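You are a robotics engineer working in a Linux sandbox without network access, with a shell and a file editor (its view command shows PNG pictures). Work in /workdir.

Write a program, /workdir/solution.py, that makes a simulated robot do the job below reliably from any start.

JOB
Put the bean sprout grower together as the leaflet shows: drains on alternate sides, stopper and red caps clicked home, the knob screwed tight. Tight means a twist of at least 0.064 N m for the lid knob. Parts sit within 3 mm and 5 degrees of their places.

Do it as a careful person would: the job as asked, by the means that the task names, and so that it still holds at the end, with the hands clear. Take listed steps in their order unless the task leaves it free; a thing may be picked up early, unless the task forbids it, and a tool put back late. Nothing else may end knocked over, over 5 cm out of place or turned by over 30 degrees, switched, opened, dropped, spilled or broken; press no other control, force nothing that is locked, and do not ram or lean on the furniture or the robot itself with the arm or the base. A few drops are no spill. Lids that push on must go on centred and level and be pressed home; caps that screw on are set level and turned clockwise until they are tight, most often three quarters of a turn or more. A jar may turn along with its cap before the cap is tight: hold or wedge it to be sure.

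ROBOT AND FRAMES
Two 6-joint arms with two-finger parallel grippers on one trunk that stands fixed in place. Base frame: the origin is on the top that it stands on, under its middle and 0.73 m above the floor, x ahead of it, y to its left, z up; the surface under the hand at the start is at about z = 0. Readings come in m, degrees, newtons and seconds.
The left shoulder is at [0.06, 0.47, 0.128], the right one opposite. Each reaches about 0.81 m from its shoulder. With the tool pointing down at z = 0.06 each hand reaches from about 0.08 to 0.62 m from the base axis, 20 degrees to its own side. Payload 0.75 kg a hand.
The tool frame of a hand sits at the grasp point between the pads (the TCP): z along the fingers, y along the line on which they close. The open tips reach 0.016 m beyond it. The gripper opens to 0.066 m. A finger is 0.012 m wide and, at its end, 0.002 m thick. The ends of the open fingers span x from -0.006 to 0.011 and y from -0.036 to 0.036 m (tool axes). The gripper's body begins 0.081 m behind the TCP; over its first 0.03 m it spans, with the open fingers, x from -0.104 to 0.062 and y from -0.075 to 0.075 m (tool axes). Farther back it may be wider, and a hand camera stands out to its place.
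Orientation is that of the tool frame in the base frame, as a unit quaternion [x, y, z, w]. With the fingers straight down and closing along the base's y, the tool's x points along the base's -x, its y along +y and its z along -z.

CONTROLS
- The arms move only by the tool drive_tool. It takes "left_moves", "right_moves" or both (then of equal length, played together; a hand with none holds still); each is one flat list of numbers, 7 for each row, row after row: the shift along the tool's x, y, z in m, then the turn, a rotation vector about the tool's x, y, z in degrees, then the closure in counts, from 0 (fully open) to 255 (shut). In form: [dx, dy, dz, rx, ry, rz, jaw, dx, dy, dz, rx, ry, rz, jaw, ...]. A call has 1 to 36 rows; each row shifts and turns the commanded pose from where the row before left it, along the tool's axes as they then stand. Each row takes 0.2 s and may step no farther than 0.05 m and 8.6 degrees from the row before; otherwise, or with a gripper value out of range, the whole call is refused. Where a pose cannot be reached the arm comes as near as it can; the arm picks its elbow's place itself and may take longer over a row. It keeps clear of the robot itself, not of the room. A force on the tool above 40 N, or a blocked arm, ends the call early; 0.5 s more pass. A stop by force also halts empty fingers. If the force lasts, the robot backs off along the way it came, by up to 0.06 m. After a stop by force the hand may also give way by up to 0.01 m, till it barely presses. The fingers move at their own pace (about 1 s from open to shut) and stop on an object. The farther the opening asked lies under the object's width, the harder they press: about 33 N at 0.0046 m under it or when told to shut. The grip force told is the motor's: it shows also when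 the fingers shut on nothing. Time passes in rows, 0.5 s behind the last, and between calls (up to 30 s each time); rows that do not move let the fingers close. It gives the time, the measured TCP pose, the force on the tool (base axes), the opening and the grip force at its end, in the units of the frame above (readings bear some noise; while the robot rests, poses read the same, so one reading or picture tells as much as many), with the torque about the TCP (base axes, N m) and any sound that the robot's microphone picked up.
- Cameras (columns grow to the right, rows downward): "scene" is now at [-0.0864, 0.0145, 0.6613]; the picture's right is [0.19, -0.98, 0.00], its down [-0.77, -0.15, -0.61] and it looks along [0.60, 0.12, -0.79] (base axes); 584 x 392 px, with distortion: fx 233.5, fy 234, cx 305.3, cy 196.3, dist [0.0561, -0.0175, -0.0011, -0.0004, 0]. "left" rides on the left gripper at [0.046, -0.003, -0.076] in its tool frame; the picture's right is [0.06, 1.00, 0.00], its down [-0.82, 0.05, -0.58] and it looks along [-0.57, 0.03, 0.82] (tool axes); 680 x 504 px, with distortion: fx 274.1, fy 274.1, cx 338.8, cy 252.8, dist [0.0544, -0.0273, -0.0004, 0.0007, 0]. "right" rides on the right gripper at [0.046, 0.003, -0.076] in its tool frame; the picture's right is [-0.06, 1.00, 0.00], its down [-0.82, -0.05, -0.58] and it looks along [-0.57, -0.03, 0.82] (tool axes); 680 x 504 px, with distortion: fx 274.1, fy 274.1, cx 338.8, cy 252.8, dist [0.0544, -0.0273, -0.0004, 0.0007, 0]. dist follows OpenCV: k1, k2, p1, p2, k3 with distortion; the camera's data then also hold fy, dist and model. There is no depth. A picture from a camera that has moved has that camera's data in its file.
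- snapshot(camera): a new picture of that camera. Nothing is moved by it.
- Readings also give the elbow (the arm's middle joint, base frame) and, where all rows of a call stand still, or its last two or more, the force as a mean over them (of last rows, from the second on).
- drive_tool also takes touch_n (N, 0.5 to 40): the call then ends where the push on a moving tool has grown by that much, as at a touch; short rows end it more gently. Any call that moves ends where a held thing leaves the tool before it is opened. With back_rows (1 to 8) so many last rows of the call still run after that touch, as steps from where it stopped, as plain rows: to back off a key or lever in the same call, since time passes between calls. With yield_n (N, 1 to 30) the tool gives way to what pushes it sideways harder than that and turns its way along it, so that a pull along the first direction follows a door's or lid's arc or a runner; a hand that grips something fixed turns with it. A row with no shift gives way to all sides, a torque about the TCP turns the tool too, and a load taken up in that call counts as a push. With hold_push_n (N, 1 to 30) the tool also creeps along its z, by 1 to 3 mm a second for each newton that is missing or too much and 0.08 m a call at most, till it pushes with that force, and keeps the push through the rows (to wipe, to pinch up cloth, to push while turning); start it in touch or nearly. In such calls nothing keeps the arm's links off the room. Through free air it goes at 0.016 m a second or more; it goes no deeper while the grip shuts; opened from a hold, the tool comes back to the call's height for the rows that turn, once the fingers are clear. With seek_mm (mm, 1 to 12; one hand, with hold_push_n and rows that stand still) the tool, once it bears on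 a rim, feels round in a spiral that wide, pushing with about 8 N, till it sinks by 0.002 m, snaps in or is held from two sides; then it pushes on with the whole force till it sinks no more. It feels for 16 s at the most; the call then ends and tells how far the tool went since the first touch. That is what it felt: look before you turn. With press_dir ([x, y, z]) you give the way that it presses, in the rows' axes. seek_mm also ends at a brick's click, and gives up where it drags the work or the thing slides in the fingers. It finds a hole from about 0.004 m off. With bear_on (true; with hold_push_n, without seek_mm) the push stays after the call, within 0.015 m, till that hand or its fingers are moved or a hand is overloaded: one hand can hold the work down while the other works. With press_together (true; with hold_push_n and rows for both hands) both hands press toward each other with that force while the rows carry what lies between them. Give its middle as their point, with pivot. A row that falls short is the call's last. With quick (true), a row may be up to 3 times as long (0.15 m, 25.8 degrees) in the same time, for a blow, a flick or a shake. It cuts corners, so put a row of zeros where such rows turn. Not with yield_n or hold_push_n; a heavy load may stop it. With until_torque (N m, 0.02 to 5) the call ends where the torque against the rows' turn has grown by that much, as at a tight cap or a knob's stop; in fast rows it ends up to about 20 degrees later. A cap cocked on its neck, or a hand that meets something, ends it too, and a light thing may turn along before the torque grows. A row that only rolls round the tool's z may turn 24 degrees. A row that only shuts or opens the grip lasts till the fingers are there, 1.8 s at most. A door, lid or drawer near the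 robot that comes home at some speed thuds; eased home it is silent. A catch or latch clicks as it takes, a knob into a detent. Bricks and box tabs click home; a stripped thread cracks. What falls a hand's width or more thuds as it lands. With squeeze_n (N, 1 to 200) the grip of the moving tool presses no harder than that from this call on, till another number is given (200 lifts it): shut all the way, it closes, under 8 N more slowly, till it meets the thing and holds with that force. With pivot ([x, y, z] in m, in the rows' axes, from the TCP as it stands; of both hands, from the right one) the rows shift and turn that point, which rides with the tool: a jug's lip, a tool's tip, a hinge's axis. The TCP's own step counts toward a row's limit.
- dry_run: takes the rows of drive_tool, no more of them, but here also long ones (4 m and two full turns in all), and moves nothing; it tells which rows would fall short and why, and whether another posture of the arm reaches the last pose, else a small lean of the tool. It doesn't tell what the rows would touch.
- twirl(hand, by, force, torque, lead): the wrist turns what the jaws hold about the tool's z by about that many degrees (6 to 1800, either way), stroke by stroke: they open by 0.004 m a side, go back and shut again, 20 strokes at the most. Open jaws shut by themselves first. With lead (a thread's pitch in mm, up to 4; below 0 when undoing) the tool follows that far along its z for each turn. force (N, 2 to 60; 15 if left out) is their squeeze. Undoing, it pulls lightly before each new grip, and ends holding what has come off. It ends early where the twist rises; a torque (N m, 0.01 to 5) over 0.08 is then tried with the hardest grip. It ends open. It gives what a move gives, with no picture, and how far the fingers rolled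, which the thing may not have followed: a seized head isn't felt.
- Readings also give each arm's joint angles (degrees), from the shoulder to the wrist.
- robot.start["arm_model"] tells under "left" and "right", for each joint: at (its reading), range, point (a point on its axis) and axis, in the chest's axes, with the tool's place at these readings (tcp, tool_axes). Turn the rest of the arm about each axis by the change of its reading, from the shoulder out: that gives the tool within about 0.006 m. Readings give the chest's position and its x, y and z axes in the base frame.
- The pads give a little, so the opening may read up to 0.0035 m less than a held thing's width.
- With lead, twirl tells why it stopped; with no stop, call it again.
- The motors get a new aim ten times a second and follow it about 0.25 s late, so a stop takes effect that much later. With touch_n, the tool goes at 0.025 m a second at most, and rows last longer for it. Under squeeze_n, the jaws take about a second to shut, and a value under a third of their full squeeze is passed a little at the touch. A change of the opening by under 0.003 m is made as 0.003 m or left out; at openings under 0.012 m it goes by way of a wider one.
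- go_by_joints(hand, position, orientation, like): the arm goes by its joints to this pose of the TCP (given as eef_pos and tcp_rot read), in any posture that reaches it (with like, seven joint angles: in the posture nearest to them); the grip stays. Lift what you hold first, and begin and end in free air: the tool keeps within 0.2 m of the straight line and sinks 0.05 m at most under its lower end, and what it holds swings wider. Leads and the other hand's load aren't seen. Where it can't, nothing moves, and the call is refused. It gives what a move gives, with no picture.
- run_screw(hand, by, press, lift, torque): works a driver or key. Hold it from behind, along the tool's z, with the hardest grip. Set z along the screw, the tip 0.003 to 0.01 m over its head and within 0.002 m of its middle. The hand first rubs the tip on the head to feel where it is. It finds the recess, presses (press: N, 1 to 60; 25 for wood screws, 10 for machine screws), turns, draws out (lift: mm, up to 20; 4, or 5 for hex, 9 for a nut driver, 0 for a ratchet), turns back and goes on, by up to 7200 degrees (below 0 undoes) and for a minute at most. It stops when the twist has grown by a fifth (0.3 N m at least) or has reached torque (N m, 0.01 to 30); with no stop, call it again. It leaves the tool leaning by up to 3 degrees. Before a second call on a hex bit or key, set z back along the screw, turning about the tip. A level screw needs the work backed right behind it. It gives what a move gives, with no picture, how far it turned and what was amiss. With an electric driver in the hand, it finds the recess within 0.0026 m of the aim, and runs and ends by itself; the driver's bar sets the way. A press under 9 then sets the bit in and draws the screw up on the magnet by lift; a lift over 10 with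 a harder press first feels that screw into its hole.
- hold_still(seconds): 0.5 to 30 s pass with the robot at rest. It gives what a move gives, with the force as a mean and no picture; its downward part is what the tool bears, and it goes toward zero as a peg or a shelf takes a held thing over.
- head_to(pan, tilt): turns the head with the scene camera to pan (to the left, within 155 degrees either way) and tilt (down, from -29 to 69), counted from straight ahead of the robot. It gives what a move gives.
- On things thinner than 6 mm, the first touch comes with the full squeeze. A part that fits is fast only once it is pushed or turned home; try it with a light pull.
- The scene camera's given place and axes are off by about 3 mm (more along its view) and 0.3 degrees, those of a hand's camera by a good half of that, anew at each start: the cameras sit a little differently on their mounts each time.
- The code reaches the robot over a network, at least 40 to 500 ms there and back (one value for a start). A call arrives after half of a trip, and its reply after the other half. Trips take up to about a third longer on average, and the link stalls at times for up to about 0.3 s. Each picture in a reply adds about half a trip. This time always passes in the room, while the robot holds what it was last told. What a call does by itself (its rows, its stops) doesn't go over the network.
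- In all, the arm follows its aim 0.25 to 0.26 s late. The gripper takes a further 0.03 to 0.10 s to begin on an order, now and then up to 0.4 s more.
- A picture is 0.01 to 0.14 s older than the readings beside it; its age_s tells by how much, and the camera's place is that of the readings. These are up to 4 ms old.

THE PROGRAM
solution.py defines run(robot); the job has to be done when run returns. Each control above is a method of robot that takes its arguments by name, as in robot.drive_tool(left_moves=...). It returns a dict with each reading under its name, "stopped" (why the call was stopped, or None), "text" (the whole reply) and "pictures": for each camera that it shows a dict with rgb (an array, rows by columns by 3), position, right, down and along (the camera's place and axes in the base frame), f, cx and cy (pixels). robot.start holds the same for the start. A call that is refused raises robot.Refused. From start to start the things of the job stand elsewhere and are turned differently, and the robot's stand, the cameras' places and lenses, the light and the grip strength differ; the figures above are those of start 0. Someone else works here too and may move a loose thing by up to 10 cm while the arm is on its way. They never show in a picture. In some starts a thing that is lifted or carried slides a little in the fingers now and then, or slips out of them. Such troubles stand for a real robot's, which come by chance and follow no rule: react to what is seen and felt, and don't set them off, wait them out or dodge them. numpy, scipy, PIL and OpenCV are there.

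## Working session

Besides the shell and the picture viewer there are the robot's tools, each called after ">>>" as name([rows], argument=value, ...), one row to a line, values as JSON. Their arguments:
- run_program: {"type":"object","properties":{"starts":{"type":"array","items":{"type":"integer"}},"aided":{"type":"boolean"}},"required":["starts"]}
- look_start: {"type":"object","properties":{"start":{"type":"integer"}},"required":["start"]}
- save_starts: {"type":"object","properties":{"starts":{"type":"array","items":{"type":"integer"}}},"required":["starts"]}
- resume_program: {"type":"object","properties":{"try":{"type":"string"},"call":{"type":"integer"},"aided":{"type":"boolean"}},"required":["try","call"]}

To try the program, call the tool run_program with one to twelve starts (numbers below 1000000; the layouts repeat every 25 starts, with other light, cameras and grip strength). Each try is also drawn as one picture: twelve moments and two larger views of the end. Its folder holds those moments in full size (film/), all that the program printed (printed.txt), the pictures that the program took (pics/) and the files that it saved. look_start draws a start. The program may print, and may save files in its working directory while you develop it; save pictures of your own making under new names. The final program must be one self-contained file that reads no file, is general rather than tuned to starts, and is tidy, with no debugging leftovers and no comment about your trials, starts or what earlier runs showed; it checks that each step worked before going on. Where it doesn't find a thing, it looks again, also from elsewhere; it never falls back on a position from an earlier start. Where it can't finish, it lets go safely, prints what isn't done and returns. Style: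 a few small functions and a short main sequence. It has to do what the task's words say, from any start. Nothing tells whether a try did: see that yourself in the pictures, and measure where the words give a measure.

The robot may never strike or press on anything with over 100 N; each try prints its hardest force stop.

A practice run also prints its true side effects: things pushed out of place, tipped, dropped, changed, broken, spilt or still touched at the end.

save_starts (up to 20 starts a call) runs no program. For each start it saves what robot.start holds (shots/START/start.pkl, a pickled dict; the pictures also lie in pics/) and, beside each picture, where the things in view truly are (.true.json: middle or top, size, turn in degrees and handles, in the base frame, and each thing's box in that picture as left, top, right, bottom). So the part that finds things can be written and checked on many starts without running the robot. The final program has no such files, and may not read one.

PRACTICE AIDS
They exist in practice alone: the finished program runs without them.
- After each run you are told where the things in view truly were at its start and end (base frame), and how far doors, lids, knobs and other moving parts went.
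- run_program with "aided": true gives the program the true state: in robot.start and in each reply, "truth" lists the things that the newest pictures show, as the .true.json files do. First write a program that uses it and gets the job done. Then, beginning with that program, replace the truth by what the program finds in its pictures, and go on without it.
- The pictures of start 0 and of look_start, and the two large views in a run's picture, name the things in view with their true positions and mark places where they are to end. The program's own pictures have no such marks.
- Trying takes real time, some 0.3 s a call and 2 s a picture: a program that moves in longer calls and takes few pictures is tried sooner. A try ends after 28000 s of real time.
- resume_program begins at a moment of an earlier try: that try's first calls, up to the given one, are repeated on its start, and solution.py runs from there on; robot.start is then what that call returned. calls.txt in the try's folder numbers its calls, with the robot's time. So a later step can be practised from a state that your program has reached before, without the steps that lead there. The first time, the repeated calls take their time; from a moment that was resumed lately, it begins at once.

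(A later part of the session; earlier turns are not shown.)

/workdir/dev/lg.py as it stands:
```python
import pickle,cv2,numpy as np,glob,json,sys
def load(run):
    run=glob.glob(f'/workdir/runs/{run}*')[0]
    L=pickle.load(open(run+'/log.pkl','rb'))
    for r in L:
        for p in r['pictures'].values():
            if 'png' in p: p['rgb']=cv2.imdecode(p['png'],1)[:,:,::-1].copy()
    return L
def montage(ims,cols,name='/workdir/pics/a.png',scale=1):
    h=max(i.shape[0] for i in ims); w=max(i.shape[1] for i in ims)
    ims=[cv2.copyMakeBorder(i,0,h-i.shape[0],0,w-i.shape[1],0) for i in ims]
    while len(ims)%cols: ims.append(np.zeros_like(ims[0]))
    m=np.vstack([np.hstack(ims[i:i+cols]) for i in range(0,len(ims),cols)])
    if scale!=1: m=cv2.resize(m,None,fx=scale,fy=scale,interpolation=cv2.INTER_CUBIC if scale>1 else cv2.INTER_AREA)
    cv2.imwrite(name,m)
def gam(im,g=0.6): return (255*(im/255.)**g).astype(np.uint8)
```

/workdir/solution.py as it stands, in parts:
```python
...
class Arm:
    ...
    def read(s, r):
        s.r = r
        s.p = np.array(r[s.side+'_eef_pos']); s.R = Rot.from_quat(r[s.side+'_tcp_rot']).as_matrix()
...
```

View /workdir/pics/a.png

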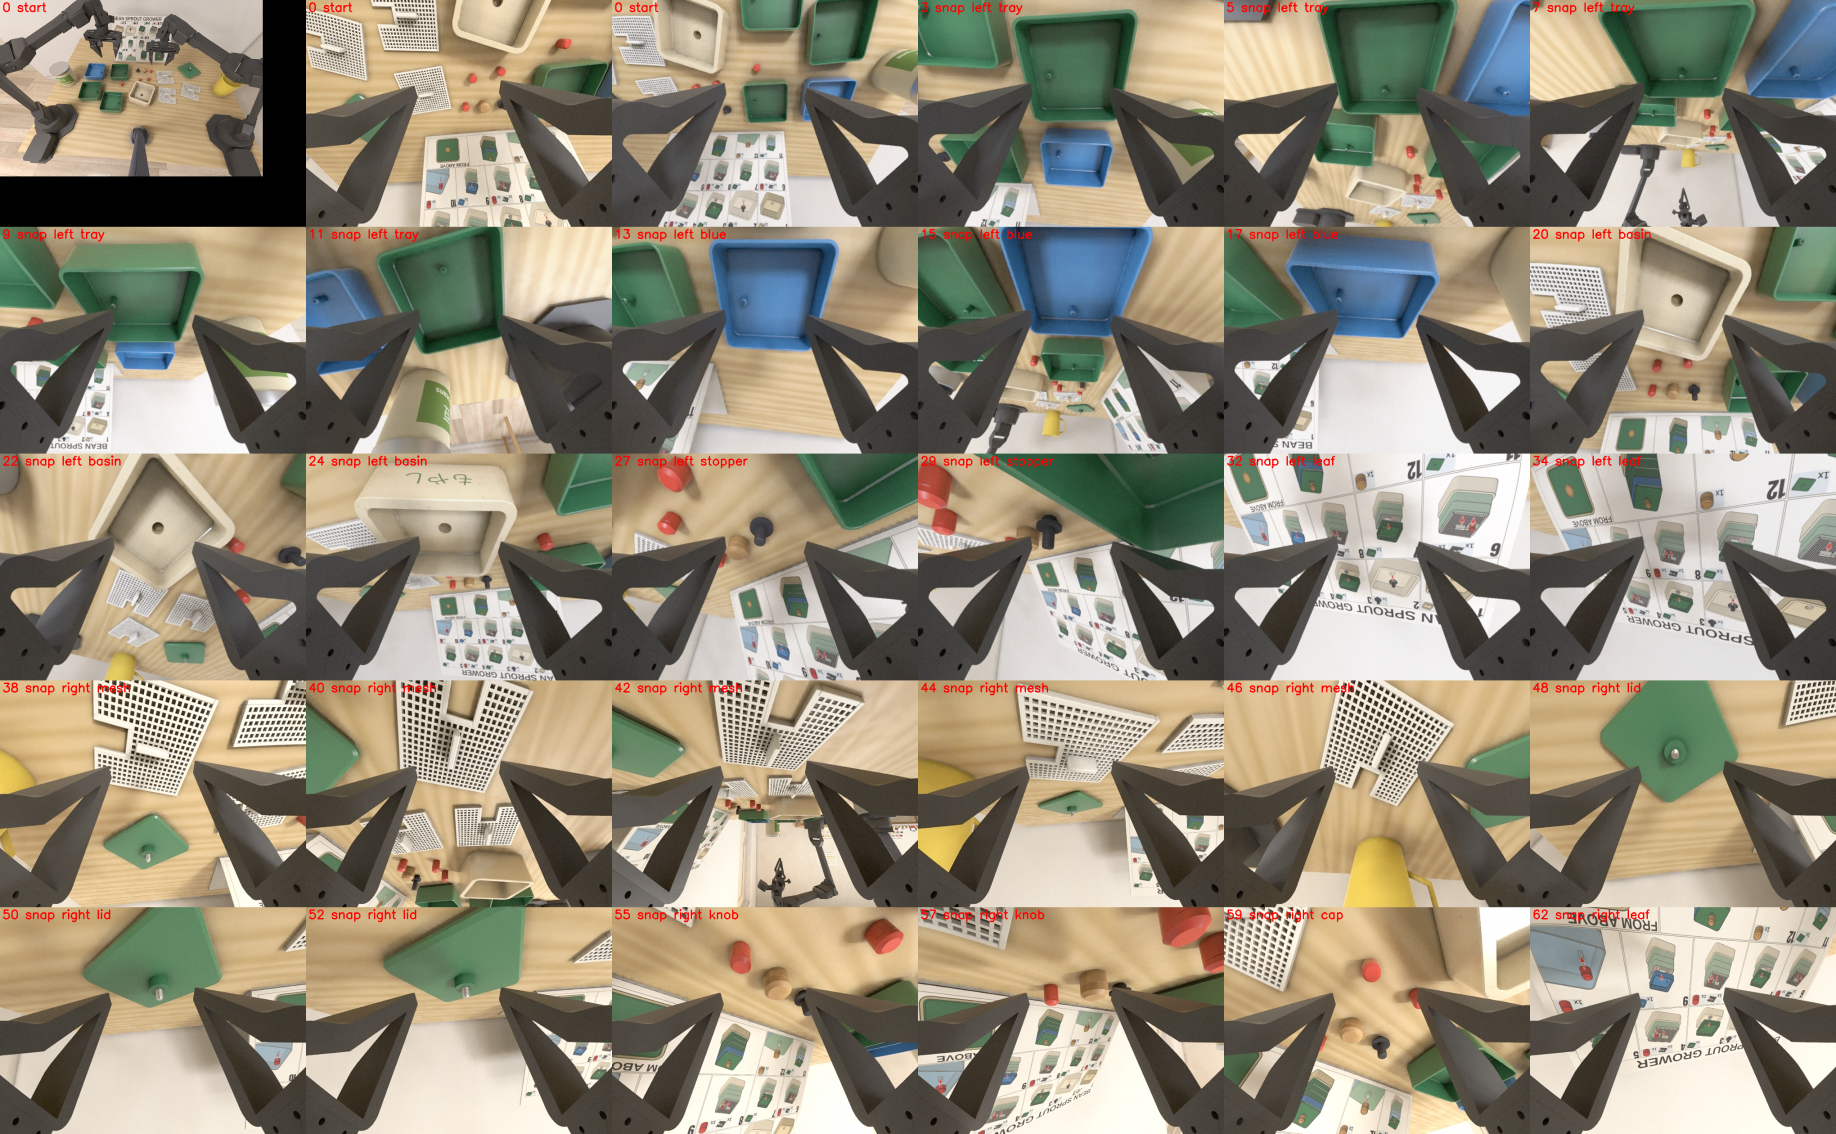

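```bash
cd /workdir/dev; python3 -c "
from lg import *
ims=[]
for n in range(25):
    s=pickle.load(open(f'../shots/{n}/start.pkl','rb'))
    im=s['pictures']['scene']['rgb'][90:330,130:500,::-1].copy(); cv2.putText(im,f'{n}',(5,25),0,0.8,(0,0,255),2); ims.append(im)
montage(ims,5,scale=1)
p=s['pictures']['left']; print({k:v for k,v in p.items() if k!='rgb'}); print(s['left_eef_pos'],s['left_tcp_rot']); print(s.keys())
"

```

```text
{'position': array([0.2701, 0.1551, 0.3544]), 'right': array([-0.0559,  0.9983,  0.0109]), 'down': array([0.8219, 0.0398, 0.5682]), 'along': array([ 0.5668,  0.0408, -0.8228]), 'f': 274.1, 'cx': 338.8, 'cy': 252.8, 'fy': 274.1, 'dist': array([ 0.0544, -0.0273, -0.0004,  0.0007,  0.    ]), 'model': 'radial', 'age_s': 0.036}
[0.3154, 0.1588, 0.2774] [0.002, 1.0, 0.005, -0.004]
dict_keys(['stopped', 'text', 'time_s', 'left_eef_pos', 'left_tcp_rot', 'left_contact_force', 'left_ft_torque', 'left_grip_width', 'left_finger_force', 'left_joint angles', 'left_elbow', 'right_eef_pos', 'right_tcp_rot', 'right_contact_force', 'right_ft_torque', 'right_grip_width', 'right_finger_force', 'right_joint angles', 'right_elbow', 'chest position', 'chest axes', 'head pan, tilt', 'pictures', 'arm_model'])
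```

View /workdir/pics/a.png

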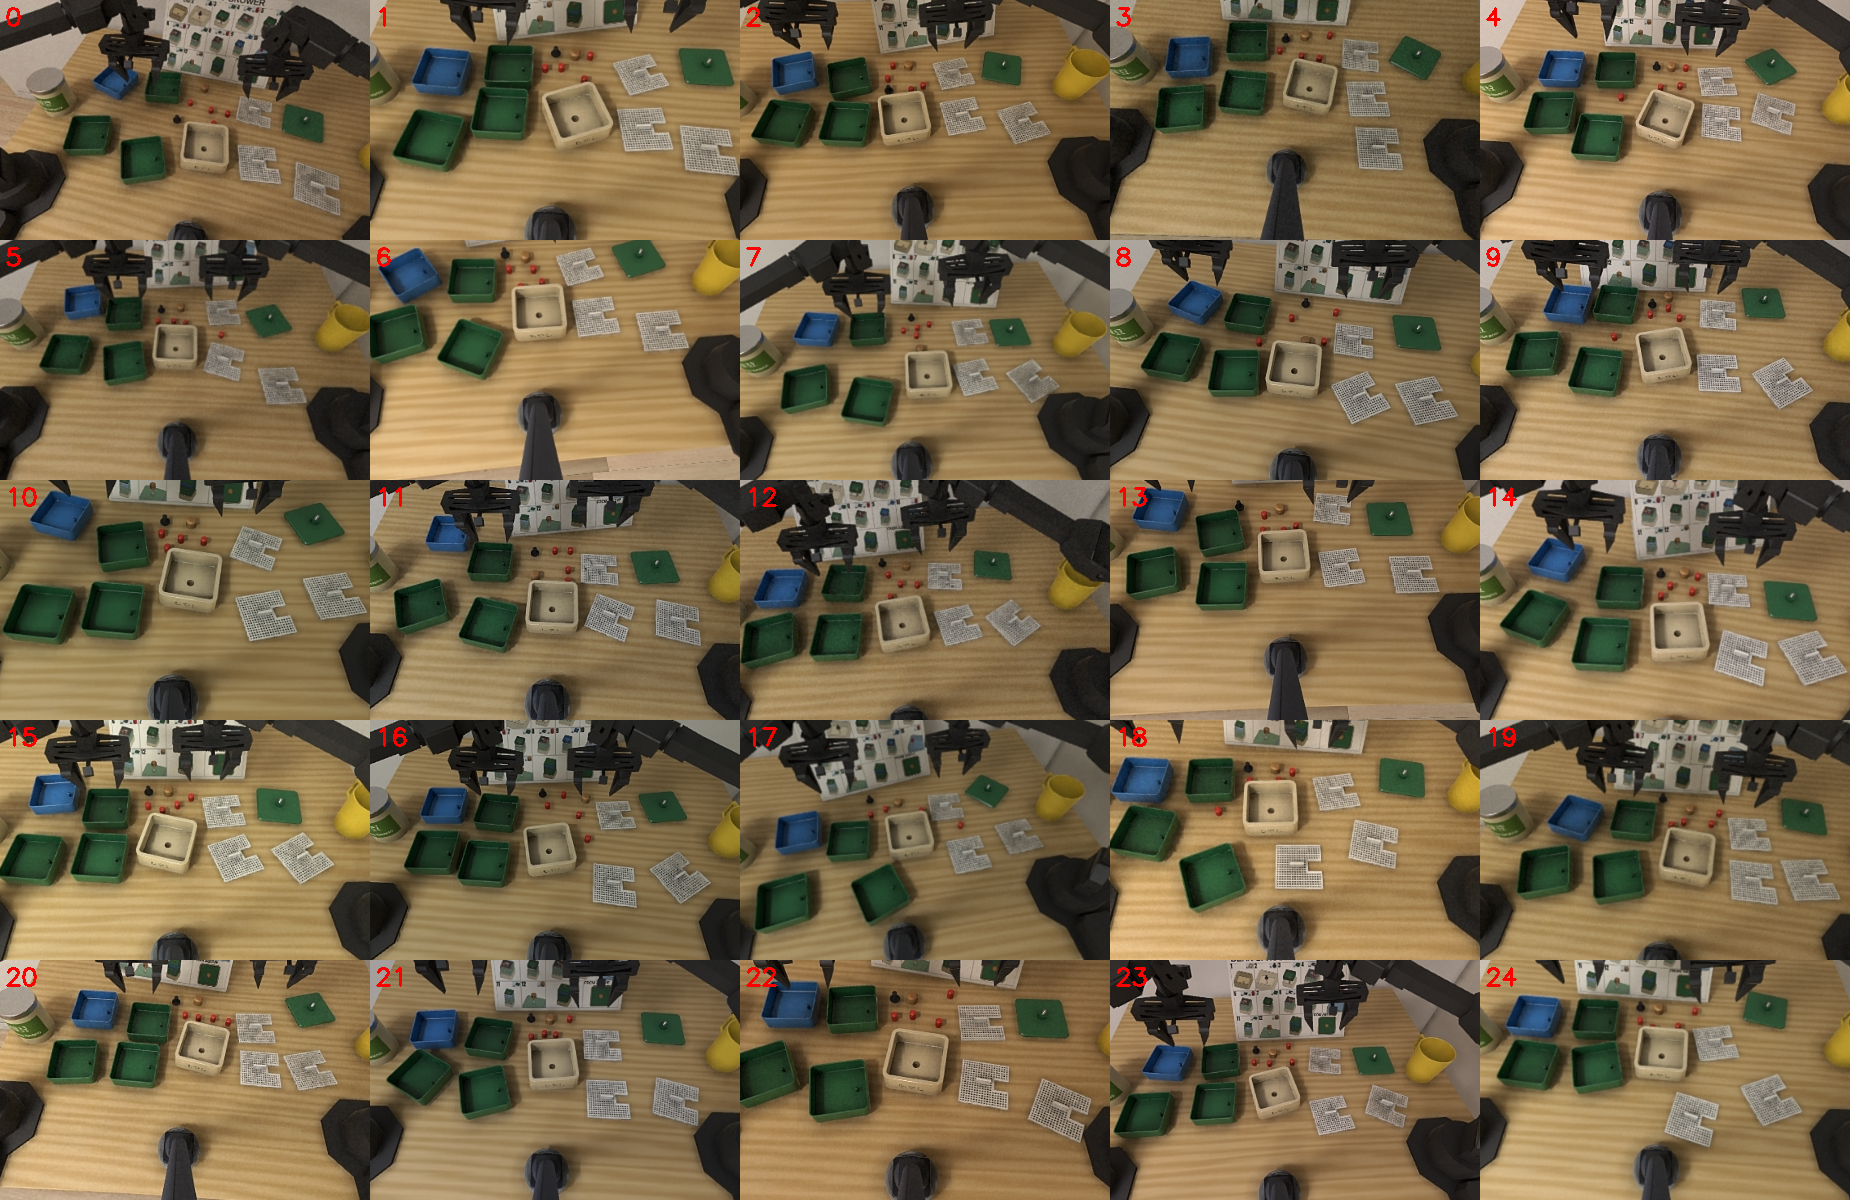

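```bash
mkdir -p /workdir/src; cd /workdir/src
cat > a_geometry.py <<'EOF'
"""Puts the bean sprout grower together. Lengths are in mm and angles in degrees."""
import itertools

import cv2
import numpy as np
from scipy.optimize import least_squares
from scipy.spatial.transform import Rotation

inv, norm = np.linalg.inv, np.linalg.norm


# ---------------------------------------------------------------- poses

def pose(x=0.0, y=0.0, z=0.0, rx=0.0, ry=0.0, rz=0.0):
    """The 4 x 4 matrix of a shift and a rotation vector."""
    T = np.eye(4)
    T[:3, :3] = cv2.Rodrigues(np.radians([rx, ry, rz]))[0]
    T[:3, 3] = x, y, z
    return T


def vector(T):
    """The shift and the rotation vector of a pose."""
    return np.r_[T[:3, 3], Rotation.from_matrix(T[:3, :3]).as_rotvec(degrees=True)]


def carry(T, points):
    return points @ T[:3, :3].T + T[:3, 3]


def yaw_of(T):
    return np.degrees(np.arctan2(T[1, 0] - T[0, 1], T[0, 0] + T[1, 1]))


def tilt_of(T):
    return np.degrees(np.arccos(np.clip(T[2, 2], -1, 1)))


def level(T, z=0.0):
    """The pose set upright at a height."""
    return pose(T[0, 3], T[1, 3], z, rz=yaw_of(T))


def apart(A, B):
    """The distance of two poses over the table."""
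    return norm(A[:2, 3] - B[:2, 3])


def wrap(angle, period=360):
    return (angle + period / 2) % period - period / 2


EOF
cat > b_shapes.py <<'EOF'
# ---------------------------------------------------------------- shapes

class Sweep:
    """A profile of (offset, height) corners, swept round a rounded rectangle."""

    def __init__(self, half, radius, profile, centre=(0, 0), detail=False):
        self.core = np.ones(2) * half - radius
        self.radius, self.centre, self.detail = radius, np.array(centre, float), detail
        self.profile = np.array(profile, float)
        step = np.diff(self.profile, axis=0)
        self.faces = np.c_[step[:, 1], -step[:, 0]] / norm(step, axis=1)[:, None]

    def inside(self, P):
        d = abs(P[..., :2] - self.centre) - self.core
        offset = norm(np.maximum(d, 0), axis=-1) + np.minimum(d.max(-1), 0) - self.radius
        hit = np.zeros(offset.shape, bool)
        for (o0, z0), (o1, z1) in zip(self.profile, self.profile[1:]):
            if z0 != z1:
                t = (P[..., 2] - z0) / (z1 - z0)
                hit ^= (t >= 0) & (t < 1) & (offset < o0 + t * (o1 - o0))
        return hit

    def outline(self):
        """Points of the rectangle's core and the outward normals there."""
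        points, normals = [], []
        for k in range(4):
            out = np.array([np.cos(k * np.pi / 2), np.sin(k * np.pi / 2)])
            along = np.array([-out[1], out[0]])
            reach, length = self.core[k % 2], self.core[1 - k % 2]
            count = int(length / 2.2)
            for t in (np.arange(count) + 0.5) / max(count, 1) * 2 - 1:
                points.append(out * reach + along * length * t)
                normals.append(out)
            count = min(int(self.radius), 4 if length else 8)
            for a in (np.arange(count) + 0.5) / max(count, 1) * np.pi / 2:
                points.append(out * reach + along * length)
                normals.append(out * np.cos(a) + along * np.sin(a))
        return np.array(points) + self.centre, np.array(normals)

    def rings(self):
        """For each convex corner of the profile: its points and the normals of both faces."""
        core, out = self.outline()
        ones = np.ones(len(core))
        for (offset, z), a, b in zip(self.profile[1:], self.faces, self.faces[1:]):
            if a[0] * b[1] - a[1] * b[0] > 0:
                yield (np.c_[core + out * (self.radius + offset), z * ones],
                       np.c_[out * a[0], a[1] * ones], np.c_[out * b[0], b[1] * ones],
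                       np.c_[-out[:, 1], out[:, 0], 0 * ones],
                       ones * (min(a[0], b[0]) >= 0 and not self.detail))

    def flanks(self, eye):
        """The upright outlines of the rounded corners as seen from the eye."""
        walls = [(a, b) for a, b in zip(self.profile, self.profile[1:])
                 if a[0] == b[0] and b[1] > a[1] + 2]
        for signs in itertools.product((-1, 1), repeat=2):
            axis = self.centre + self.core * signs
            view = eye[:2] - axis
            for ((offset, z0), (_, z1)), side in itertools.product(walls, (-1, 1)):
                radius = self.radius + offset
                angle = np.arctan2(view[1], view[0]) + side * np.arccos(min(1, radius / norm(view)))
                out = np.array([np.cos(angle), np.sin(angle)])
                if norm(view) > 1.3 * radius and min(out * signs) > 0:
                    for z in np.linspace(z0, z1, 4 + int((z1 - z0) / 4))[1:-1]:
                        yield (*(axis + out * radius), z, 0, 0, 1, *-out, 0, not self.detail)


class Shape:
    """A kind of part, with its origin under its middle and its x toward the drain or notch."""

    def __init__(self, name, colour, half, height, sweeps):
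        self.name, self.colour, self.half, self.height, self.sweeps = name, colour, half, height, sweeps
        self.round = half < 20
        rings = [np.concatenate(column) for column in zip(*(r for s in sweeps for r in s.rings()))]
        points, a, b = rings[:3]
        free = ~self.inside(points + 0.5 * (a - b)) & ~self.inside(points + 0.5 * (b - a))
        self.ring = [column[free] for column in rings]

    def inside(self, P):
        return np.any([sweep.inside(P) for sweep in self.sweeps], axis=0)

    def edges(self, eye):
        """Rows of point, tangent, way to the lit side and whether it bounds the whole part."""
        points, a, b, tangent, outer = self.ring
        view = (eye - points) / norm(eye - points, axis=1)[:, None]
        fa, fb = (a * view).sum(1), (b * view).sum(1)
        contour = fa * fb < 0
        crease = (np.minimum(fa, fb) > 0.15) & (a[:, 2] > 0.99) & (abs(b[:, 2]) < 0.01)
        inward = np.where(contour[:, None], -(a + b), -b)
        rows = np.c_[points, tangent, inward, outer * contour][contour | crease]
        flanks = [row for sweep in self.sweeps for row in sweep.flanks(eye)]
        return np.vstack([rows] + flanks)


def block(z0, z1, bevel=0.0):
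    """The profile of a plain block, with a bevel round its top."""
    top = [(0, z1 - bevel), (-bevel, z1)] if bevel else [(0, z1)]
    return [(-1, z0), (0, z0)] + top + [(-bevel - 1, z1)]


def tray_shape(name, colour):
    shell = Sweep(62, 12, [(-4, 0), (-4, 7.4), (0, 7.4), (0, 44), (-3, 44), (-3, 9), (-4, 9)])
    return Shape(name, colour, 62, 44, [shell])


BASIN = Shape("basin", "white", 68, 55, [
    Sweep(68, 18, [(-1, 0), (0, 0), (0, 55), (-8.7, 55), (-8.7, 12.6), (-10, 12.6)])])
GREEN = tray_shape("green tray", "green")
BLUE = tray_shape("blue tray", "blue")
MESH = Shape("mesh", "white", 56, 24, [
    Sweep((39, 56), 0, block(0, 5.3), (-17, 0)),
    Sweep((17, 21.5), 0, block(0, 5.3), (39, 34.5)),
    Sweep((17, 21.5), 0, block(0, 5.3), (39, -34.5))])
LID = Shape("lid", "green", 62, 36, [
    Sweep(62, 12, [(-4, 0), (-4, 6), (0, 6), (0, 10), (-2, 12), (-3, 12)])])
CAP = Shape("cap", "red", 9, 24, [Sweep(9, 9, block(0, 24, 2.5))])
KNOB = Shape("knob", "wood", 15, 25, [Sweep(15, 15, block(0, 25, 3))])
STOPPER = Shape("stopper", "black", 14, 34, [
    Sweep(8, 8, block(0, 10)), Sweep(14, 14, block(10, 13)), Sweep(6, 6, block(13, 34))])


class Fingers:
    """The room that a hand's fingers take, in its tool frame, with a margin."""

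    def __init__(self, width):
        self.width = width

    def inside(self, P):
        depth, y = 19 - P[..., 2], abs(P[..., 1]) - self.width / 2
        return ((depth > 0) & (depth < 80) & (abs(P[..., 0] - 2) < 10 + 0.3 * depth)
                & (y > -1.5) & (y < 4 + 0.4 * depth))


EOF
cat > c_vision.py <<'EOF'
# ---------------------------------------------------------------- vision

TABLE_RGB = np.array([0.70, 0.55, 0.36], np.float32)


class Picture:
    """A picture whose colours are balanced on the table, and where it was taken from."""

    def __init__(self, shot, place, gains):
        self.shot, self.place = shot, place
        self.rgb = shot["rgb"].astype(np.float32) / 255 * gains
        self.size = np.array(self.rgb.shape[1::-1])
        self.tints = {}

    def project(self, P):
        """The pixels of points given in the camera's frame."""
        shot = self.shot
        z = np.maximum(P[..., 2], 1)
        x, y = P[..., 0] / z, P[..., 1] / z
        k1, k2, p1, p2 = shot["dist"][:4]
        r = np.minimum(x * x + y * y, 2.6)
        d = 1 + k1 * r + k2 * r * r
        return np.stack([shot["f"] * (x * d + 2 * p1 * x * y + p2 * (r + 2 * x * x)) + shot["cx"],
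                         shot["fy"] * (y * d + p1 * (r + 2 * y * y) + 2 * p2 * x * y) + shot["cy"]], -1)

    def pixels(self, P):
        return self.project(carry(inv(self.place), P))

    def shows(self, uv, margin=4):
        return ((uv > margin) & (uv < self.size - 1 - margin)).all(-1)

    def tint(self, colour, closing=1):
        """An image that is high where a colour is well lit, with holes up to a size closed."""
        if (colour, closing) not in self.tints:
            r, g, b = cv2.split(cv2.GaussianBlur(self.rgb, (0, 0), 0.7))
            image = {"white": lambda: np.minimum(r, b),
                     "green": lambda: 2 * (g - np.maximum(0.8 * r, b)),
                     "blue": lambda: 2 * (b - np.maximum(r, g)),
                     "red": lambda: r - 1.3 * g,
                     "wood": lambda: 2 * (r - 0.7 * g - 0.8 * b) / (r + g + b + 0.1),
                     "black": lambda: -np.maximum(r, g)}[colour]()
            disc = cv2.getStructuringElement(cv2.MORPH_ELLIPSE, (closing, closing))
            self.tints[colour, closing] = cv2.morphologyEx(image, cv2.MORPH_CLOSE, disc)
        return self.tints[colour, closing]


def sample(image, uv):
    flat = uv.reshape(-1, uv.shape[-2], 2).astype(np.float32)
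    values = cv2.remap(image, flat, None, cv2.INTER_LINEAR, borderMode=cv2.BORDER_REPLICATE)
    return values.reshape(uv.shape[:-1] + image.shape[2:])


def camera_place(shot):
    """Where the robot reckons that a picture was taken from."""
    T = pose(*np.multiply(shot["position"], 1000))
    T[:3, :3] = Rotation.from_matrix(np.c_[shot["right"], shot["down"], shot["along"]]).as_matrix()
    return T


def table_gains(shot):
    """The channel gains that give the table its usual colour."""
    picture = Picture(shot, camera_place(shot), 1)
    uv = picture.pixels(np.mgrid[80:500:6, -400:400:6, 0:1].reshape(3, -1).T)
    rgb = sample(picture.rgb, uv[picture.shows(uv)]) + 0.01
    wooden = (rgb[:, 0] > 1.25 * rgb[:, 2]) & (rgb[:, 0] > rgb[:, 1]) & (rgb[:, 0] < 1.7 * rgb[:, 1])
    return TABLE_RGB / np.median(rgb[wooden], axis=0)


def hidden(points, eye, solids):
    """Which points have one of the (shape, pose) solids between them and the eye."""
    way = (eye - points) / norm(eye - points, axis=1)[:, None]
    path = points[:, None] + way[:, None] * np.r_[1.5:60:2, 60:170:3][None, :, None]
    hit = np.zeros(len(points), bool)
    for shape, T in solids:
        near = norm(np.cross(T[:3, 3] - points, way), axis=1) < 115
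        if near.any():
            hit[near] |= shape.inside(carry(inv(T), path[near])).any(1)
    return hit


def seen_edges(picture, shape, T, solids):
    """A part's edge points in view, their pixels' normals toward its lit side and the outer ones."""
    eye, view = picture.place[:3, 3], inv(picture.place) @ T
    rows = shape.edges(carry(inv(T), eye))
    points, tangent, inward, outer = rows[:, :3], rows[:, 3:6], rows[:, 6:9], rows[:, 9] > 0
    uv = picture.project(carry(view, points))
    along = picture.project(carry(view, points + 0.1 * tangent)) - uv
    normal = np.c_[along[:, 1], -along[:, 0]] / (norm(along, axis=1)[:, None] + 1e-9)
    normal *= np.sign(((picture.project(carry(view, points + 0.1 * inward)) - uv) * normal).sum(1))[:, None]
    keep = picture.shows(uv) & (carry(view, points)[:, 2] > 30)
    keep[keep] = ~hidden(carry(T, (points - 0.3 * inward)[keep]), eye, [(shape, T)] + solids)
    return points[keep], normal[keep], outer[keep]


def scale_at(picture, T):
    """Pixels per mm at a pose."""
    return picture.shot["f"] / max((inv(picture.place) @ T)[2, 3], 40)


def tint_for(picture, shape, T):
    closing = 2 * int(4.5 * scale_at(picture, T) + 0.5) + 1 if shape is MESH else 1
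    return picture.tint(shape.colour, closing)


def shifted(points, steps):
    """The points under each of many poses, given as vectors."""
    turns = Rotation.from_rotvec(steps[:, 3:], degrees=True).as_matrix()
    return points @ turns.transpose(0, 2, 1) + steps[:, None, :3]


def contrast(image, uv, normal, width):
    """How clearly the image steps up across each point, from -1 to 1."""
    if width > 1.5:
        image = cv2.blur(image, (2 * int(width * 0.7) + 1,) * 2)
    step = sample(image, uv + width * normal) - sample(image, uv - width * normal)
    return step / (abs(step) + 0.1)


def anneal(score, spread, reach):
    """The best of random steps within a spread, drawn ever closer; reach is their size in pixels."""
    random = np.random.default_rng(0)
    best, size = np.zeros((1, 6)), 1.0
    while True:
        steps = best[random.integers(len(best), size=500)] + size * random.normal(size=(500, 6))
        steps = np.r_[best, steps]
        values = score(steps * spread, max(1.5, 0.6 * size * reach)) - 0.002 * (steps ** 2).sum(1)
        best = steps[np.argsort(-values)[:12]]
        size *= 0.6
        if size * reach < 0.6:
            return best[0] * spread


def align(picture, shape, T, spread, solids):
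    """Slides a part's outline about within a spread till it lies on the picture's."""
    points, normal, outer = seen_edges(picture, shape, T, solids)
    if outer.sum() < 10:
        return T
    image, view = tint_for(picture, shape, T), inv(picture.place) @ T

    def score(steps, width):
        use = outer if width > 1.5 else slice(None)
        uv = picture.project(carry(view, shifted(points[use], steps)))
        return contrast(image, uv, normal[use], width).mean(1)

    reach = scale_at(picture, T) * max(max(spread[:3]), np.radians(max(spread[3:])) * shape.half)
    return T @ pose(*anneal(score, spread, reach))


def find_steps(image, uv, normal, reach):
    """The offset along each normal of the image's best step up, and that step's strength."""
    d = np.arange(-reach - 1, reach + 1.01, 0.5)
    line = uv[:, None] + d[:, None] * normal[:, None]
    along = np.c_[-normal[:, 1], normal[:, 0]][:, None]
    values = sum(sample(image, line + k * along) for k in (-1, 0, 1)) / 3
    slope = values[:, 2:] - values[:, :-2]
    a, b, c = slope[:, :-2], slope[:, 1:-1], slope[:, 2:]
    peaks = b * (b >= a) * (b > c) * np.exp(-0.5 * (d[2:-2] / reach) ** 2)
    i, k = np.arange(len(uv)), peaks.argmax(1)
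    bend = np.minimum(a - 2 * b + c, -1e-6)
    return d[2:-2][k] + 0.25 * np.clip((a - c) / bend, -2, 2)[i, k], peaks[i, k]


class Fit:
    """A part's pose as a picture shows it, its covariance, and the share of edges that agree."""

    def __init__(self, T, cov, share, count):
        self.T, self.cov, self.share, self.count = T, cov, share, count


def refine(picture, shape, T, prior, spread, solids):
    """Fits a part's edges to a fraction of a pixel, starting at T and keeping near the prior."""
    image = tint_for(picture, shape, T)
    for reach in (3, 2.5, 2, 1.5, 1.5):
        if reach > 1.5:
            points, normal, _ = seen_edges(picture, shape, T, solids)
        if len(points) < 10:
            return Fit(prior, np.diag(spread ** 2), 0.0, 0)
        uv = picture.project(carry(inv(picture.place) @ T, shifted(points, 0.01 * np.eye(7, 6, -1))))
        slopes = np.c_[((uv[1:] - uv[0]) * normal).sum(2).T * 100, np.ones(len(points))]
        offset, strength = find_steps(image, uv[0], normal, reach)
        trust = np.clip(strength / 0.04, 0, 1) ** 2 / 0.6 ** 2
        pull = np.diag(np.r_[spread, 0.25] ** -2.0)
        away, step = np.r_[vector(inv(prior) @ T), 0], np.zeros(7)
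        for _ in range(5):
            miss = offset - slopes @ step
            weighted = slopes.T * trust / (1 + (miss / (0.3 * reach)) ** 2) ** 2
            step = np.linalg.solve(weighted @ slopes + pull, weighted @ offset - pull @ away)
        T = T @ pose(*step[:6])
    agree = (abs(miss) < 0.8) & (strength > 0.012)
    return Fit(T, inv(weighted @ slopes + pull)[:6, :6], agree.mean(), agree.sum())


def locate(picture, shape, prior, spread, solids=()):
    """Finds a part near a prior pose; spread is the doubt about it along and about its axes."""
    spread, solids = np.array(spread, float), list(solids)
    T = align(picture, shape, prior, spread, solids)
    return refine(picture, shape, T, prior, spread, solids)


EOF
cat > ../dev/build.py <<'EOF'
import glob,sys
def src(extra=()):
    return ''.join(open(f).read() for f in sorted(glob.glob('/workdir/src/?_*.py'))+list(extra))
if __name__=='__main__':
    s=src(sys.argv[1:]).rstrip()+'\n'; compile(s,'solution.py','exec'); open('/workdir/solution.py','w').write(s); print(len(s.split('\n')),'lines')
EOF
cat > ../dev/vis.py <<'EOF'
from lg import *
import build, time
exec(compile(build.src(),'sol','exec'))
np.set_printoptions(precision=2,suppress=True,linewidth=170)
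NAMES={'drip basin':BASIN,'sprouting tray':GREEN,'watering tray':BLUE,'seed mesh':MESH,'grower lid':LID,'siphon cap':CAP,'lid knob':KNOB,'basin stopper':STOPPER}
def truth(things):
    return [(NAMES[t['name']],pose(t['centre'][0]*1e3,t['centre'][1]*1e3,t['foot_top_z'][0]*1e3,rz=t['yaw'])) for t in things if t['name'] in NAMES]
def start(n): return pickle.load(open(f'/workdir/shots/{n}/start.pkl','rb'))
def tru(n,c='scene'): return truth(json.load(open(f'/workdir/shots/{n}/pics/000_{c}.true.json'))['things'])
def alltru(n):
    out=[]
    for c in('scene','left','right'):
        for s,T in tru(n,c):
            if not any(s is s2 and apart(T,T2)<3 for s2,T2 in out): out.append((s,T))
    return out
def show(pic,items,solids=(),scale=2,tint=None,box=None):
    base=np.clip(pic.rgb[:,:,::-1],0,1)**0.75 if tint is None else np.dstack([np.clip(pic.tint(*tint)*0.8+0.4,0,1)]*3)
    im=cv2.resize((base*255).astype(np.uint8),None,fx=scale,fy=scale,interpolation=cv2.INTER_CUBIC)
    for s,T in items:
        P,N,o=seen_edges(pic,s,T,[x for x in solids if x[1] is not T])
        if len(P)==0: continue
        uv=pic.pixels(carry(T,P)); off,st=find_steps(tint_for(pic,s,T),uv,N,1.5)
        for u,a,b in zip(uv,off,st):
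            cv2.circle(im,tuple(np.round(((u+.5)*scale-.5)*8).astype(int).tolist()),9,(255,0,255) if abs(a)<.8 and b>.012 else (0,255,255),-1,cv2.LINE_AA,3)
    if box is not None: im=im[max(0,int(box[1]*scale)):int(box[3]*scale),max(0,int(box[0]*scale)):int(box[2]*scale)]
    return im
def crop(pic,s,T,items=None,solids=(),size=360,tint=None,rad=None):
    c=pic.pixels(carry(T,np.array([0,0,s.height/2]))); r=(rad or s.half*1.5+8)*scale_at(pic,T); k=size/(2*r)
    big=show(pic,[(s,T)] if items is None else items,solids,scale=min(k,6),tint=tint); k0=min(k,6)
    M=np.array([[k/k0,0,size/2-(c[0]+.5)*k],[0,k/k0,size/2-(c[1]+.5)*k]])
    return cv2.warpAffine(big,M,(size,size))
def txt(im,t,y=16): cv2.putText(im,t,(3,y),0,0.5,(0,0,0),3); cv2.putText(im,t,(3,y),0,0.5,(255,255,255),1); return im
EOF
cd ../dev; cat > v1.py <<'EOF'
from vis import *
E={}
for n in range(25):
    s=start(n); sh=s['pictures']['scene']; g=table_gains(sh); pic=Picture(sh,camera_place(sh),g); tr=tru(n)
    t0=time.time(); items=[]
    for sp,T in tr:
        if sp.round: continue
        f=locate(pic,sp,T@pose(6,-5,rz=6),(8,8,2,.3,.3,6),[x for x in tr if x[1] is not T]); items.append((sp,f.T))
        E.setdefault(sp.name,[]).append(np.r_[f.T[:3,3]-T[:3,3],wrap(yaw_of(f.T)-yaw_of(T)),f.share,f.count,n])
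    if n in(1,12): cv2.imwrite(f'../pics/m{n}.png',show(pic,items,tr,scale=4,box=(130,100,480,290)))
    print(n,g,round(time.time()-t0,2),end='; ')
for k,v in E.items():
    v=np.array(v); print('\n',k,'mean',v.mean(0),'sd',v.std(0),'min share',v[:,4].min()); print(v[(abs(v[:,:2]).max(1)>8)|(abs(v[:,3])>2.5)])
montage([cv2.imread('../pics/m1.png'),cv2.imread('../pics/m12.png')],1)
EOF
python3 v1.py
```

```text
0 [1.33 1.32 1.3 ] 0.57; 1 [1.15 1.1  1.12] 0.63; 2 [1.27 1.25 1.29] 0.52; 3 [1.43 1.38 1.39] 0.5; 4 [1.1  1.08 1.05] 0.53; 5 [1.37 1.32 1.29] 0.5; 6 [1.09 1.05 1.06] 0.54; 7 [1.25 1.19 1.16] 0.48; 8 [1.34 1.28 1.23] 0.53; 9 [1.15 1.1  1.05] 0.55; 10 [1.33 1.23 1.22] 0.54; 11 [1.39 1.29 1.21] 0.54; 12 [1.34 1.27 1.23] 0.69; 13 [1.26 1.24 1.22] 0.52; 14 [1.15 1.1  1.05] 0.55; 15 [1.04 0.96 0.96] 0.55; 16 [1.41 1.32 1.28] 0.51; 17 [1.46 1.37 1.34] 0.52; 18 [1.07 1.04 1.06] 0.52; 19 [1.32 1.26 1.27] 0.54; 20 [1.09 1.04 1.03] 0.51; 21 [1.33 1.25 1.16] 0.52; 22 [1.26 1.27 1.29] 0.55; 23 [1.21 1.2  1.14] 0.5; 24 [1.17 1.1  1.08] 0.51; 
 basin mean [  2.4    1.31  -1.82   0.06   0.97 201.4   12.  ] sd [ 3.01  3.03  1.81  0.35  0.03 17.83  7.21] min share 0.8945147679324894
[[  8.36   2.17  -5.05   0.56   0.98 231.     9.  ]
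 [  2.68   8.93  -0.08  -0.27   0.99 211.    22.  ]]

 green tray mean [  1.69   2.67   0.91   0.03   0.61 138.73  12.  ] sd [ 3.83  3.77  0.85  0.57  0.05 12.88  7.21] min share 0.49246231155778897
[[ -9.42  -2.74  -0.47  -0.79   0.49  98.     1.  ]
 [  9.3    4.05   1.76   0.56   0.59 136.     8.  ]
 [  8.04  -0.37   1.29   0.1    0.72 132.    10.  ]
 [ -0.57   8.9    1.39   0.92   0.54 124.    12.  ]
 [ -0.07   9.     3.27   0.51   0.72 164.    18.  ]
 [  2.58  10.21   1.31   1.57   0.57 131.    18.  ]
 [  2.44  12.09   1.62  -0.55   0.65 148.    22.  ]
 [  3.13  14.17   2.23   0.63   0.57 131.    22.  ]
 [  3.36  12.24   1.63   0.57   0.6  137.    22.  ]
 [ 11.42   3.01   1.33  -0.1    0.59 135.    23.  ]]

 mesh mean [  2.67   0.74   0.38   0.13   0.97 118.67  12.  ] sd [3.29 3.46 0.45 0.43 0.02 2.02 7.21] min share 0.9098360655737705
[[  8.85  -0.42   1.33  -0.24   0.98 119.     8.  ]
 [  2.5    9.61   0.35   0.24   0.98 120.    22.  ]
 [  0.91   9.13  -0.08  -0.12   0.96 117.    22.  ]
 [  3.53   9.74   0.24   0.1    0.98 119.    22.  ]
 [  8.01  -1.96   0.79   0.26   0.96 118.    23.  ]
 [ 10.56  -1.98   1.25   0.5    0.96 117.    23.  ]]

 blue tray mean [  0.47   1.35   0.73  -0.02   0.55 124.36  12.  ] sd [ 4.56  5.26  0.8   0.63  0.07 15.88  7.21] min share 0.26521739130434785
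[[-10.12  -3.52  -0.79  -0.44   0.58 132.     1.  ]
 [  8.31   3.04   1.94  -0.13   0.61 139.     8.  ]
 [ -0.45   8.23   1.43   0.61   0.58 133.    12.  ]
 [ -4.6  -14.38  -0.12   1.04   0.27  61.    15.  ]
 [  1.75  10.88   2.2    0.3    0.58 134.    18.  ]
 [  3.88  12.55   1.97   0.05   0.55 125.    22.  ]
 [  8.84   1.99   1.53   0.94   0.58 133.    23.  ]]

 lid mean [  2.04   1.15  -0.5    0.04   0.98 108.16  12.  ] sd [3.68 3.72 0.38 0.37 0.02 2.51 7.21] min share 0.9272727272727272
[[ -8.51  -1.57  -1.22   0.34   0.99 109.     1.  ]
 [  1.23  10.67  -1.24  -0.39   1.   110.    22.  ]
 [  8.35  -2.97   0.08  -0.58   1.   110.    23.  ]]
```

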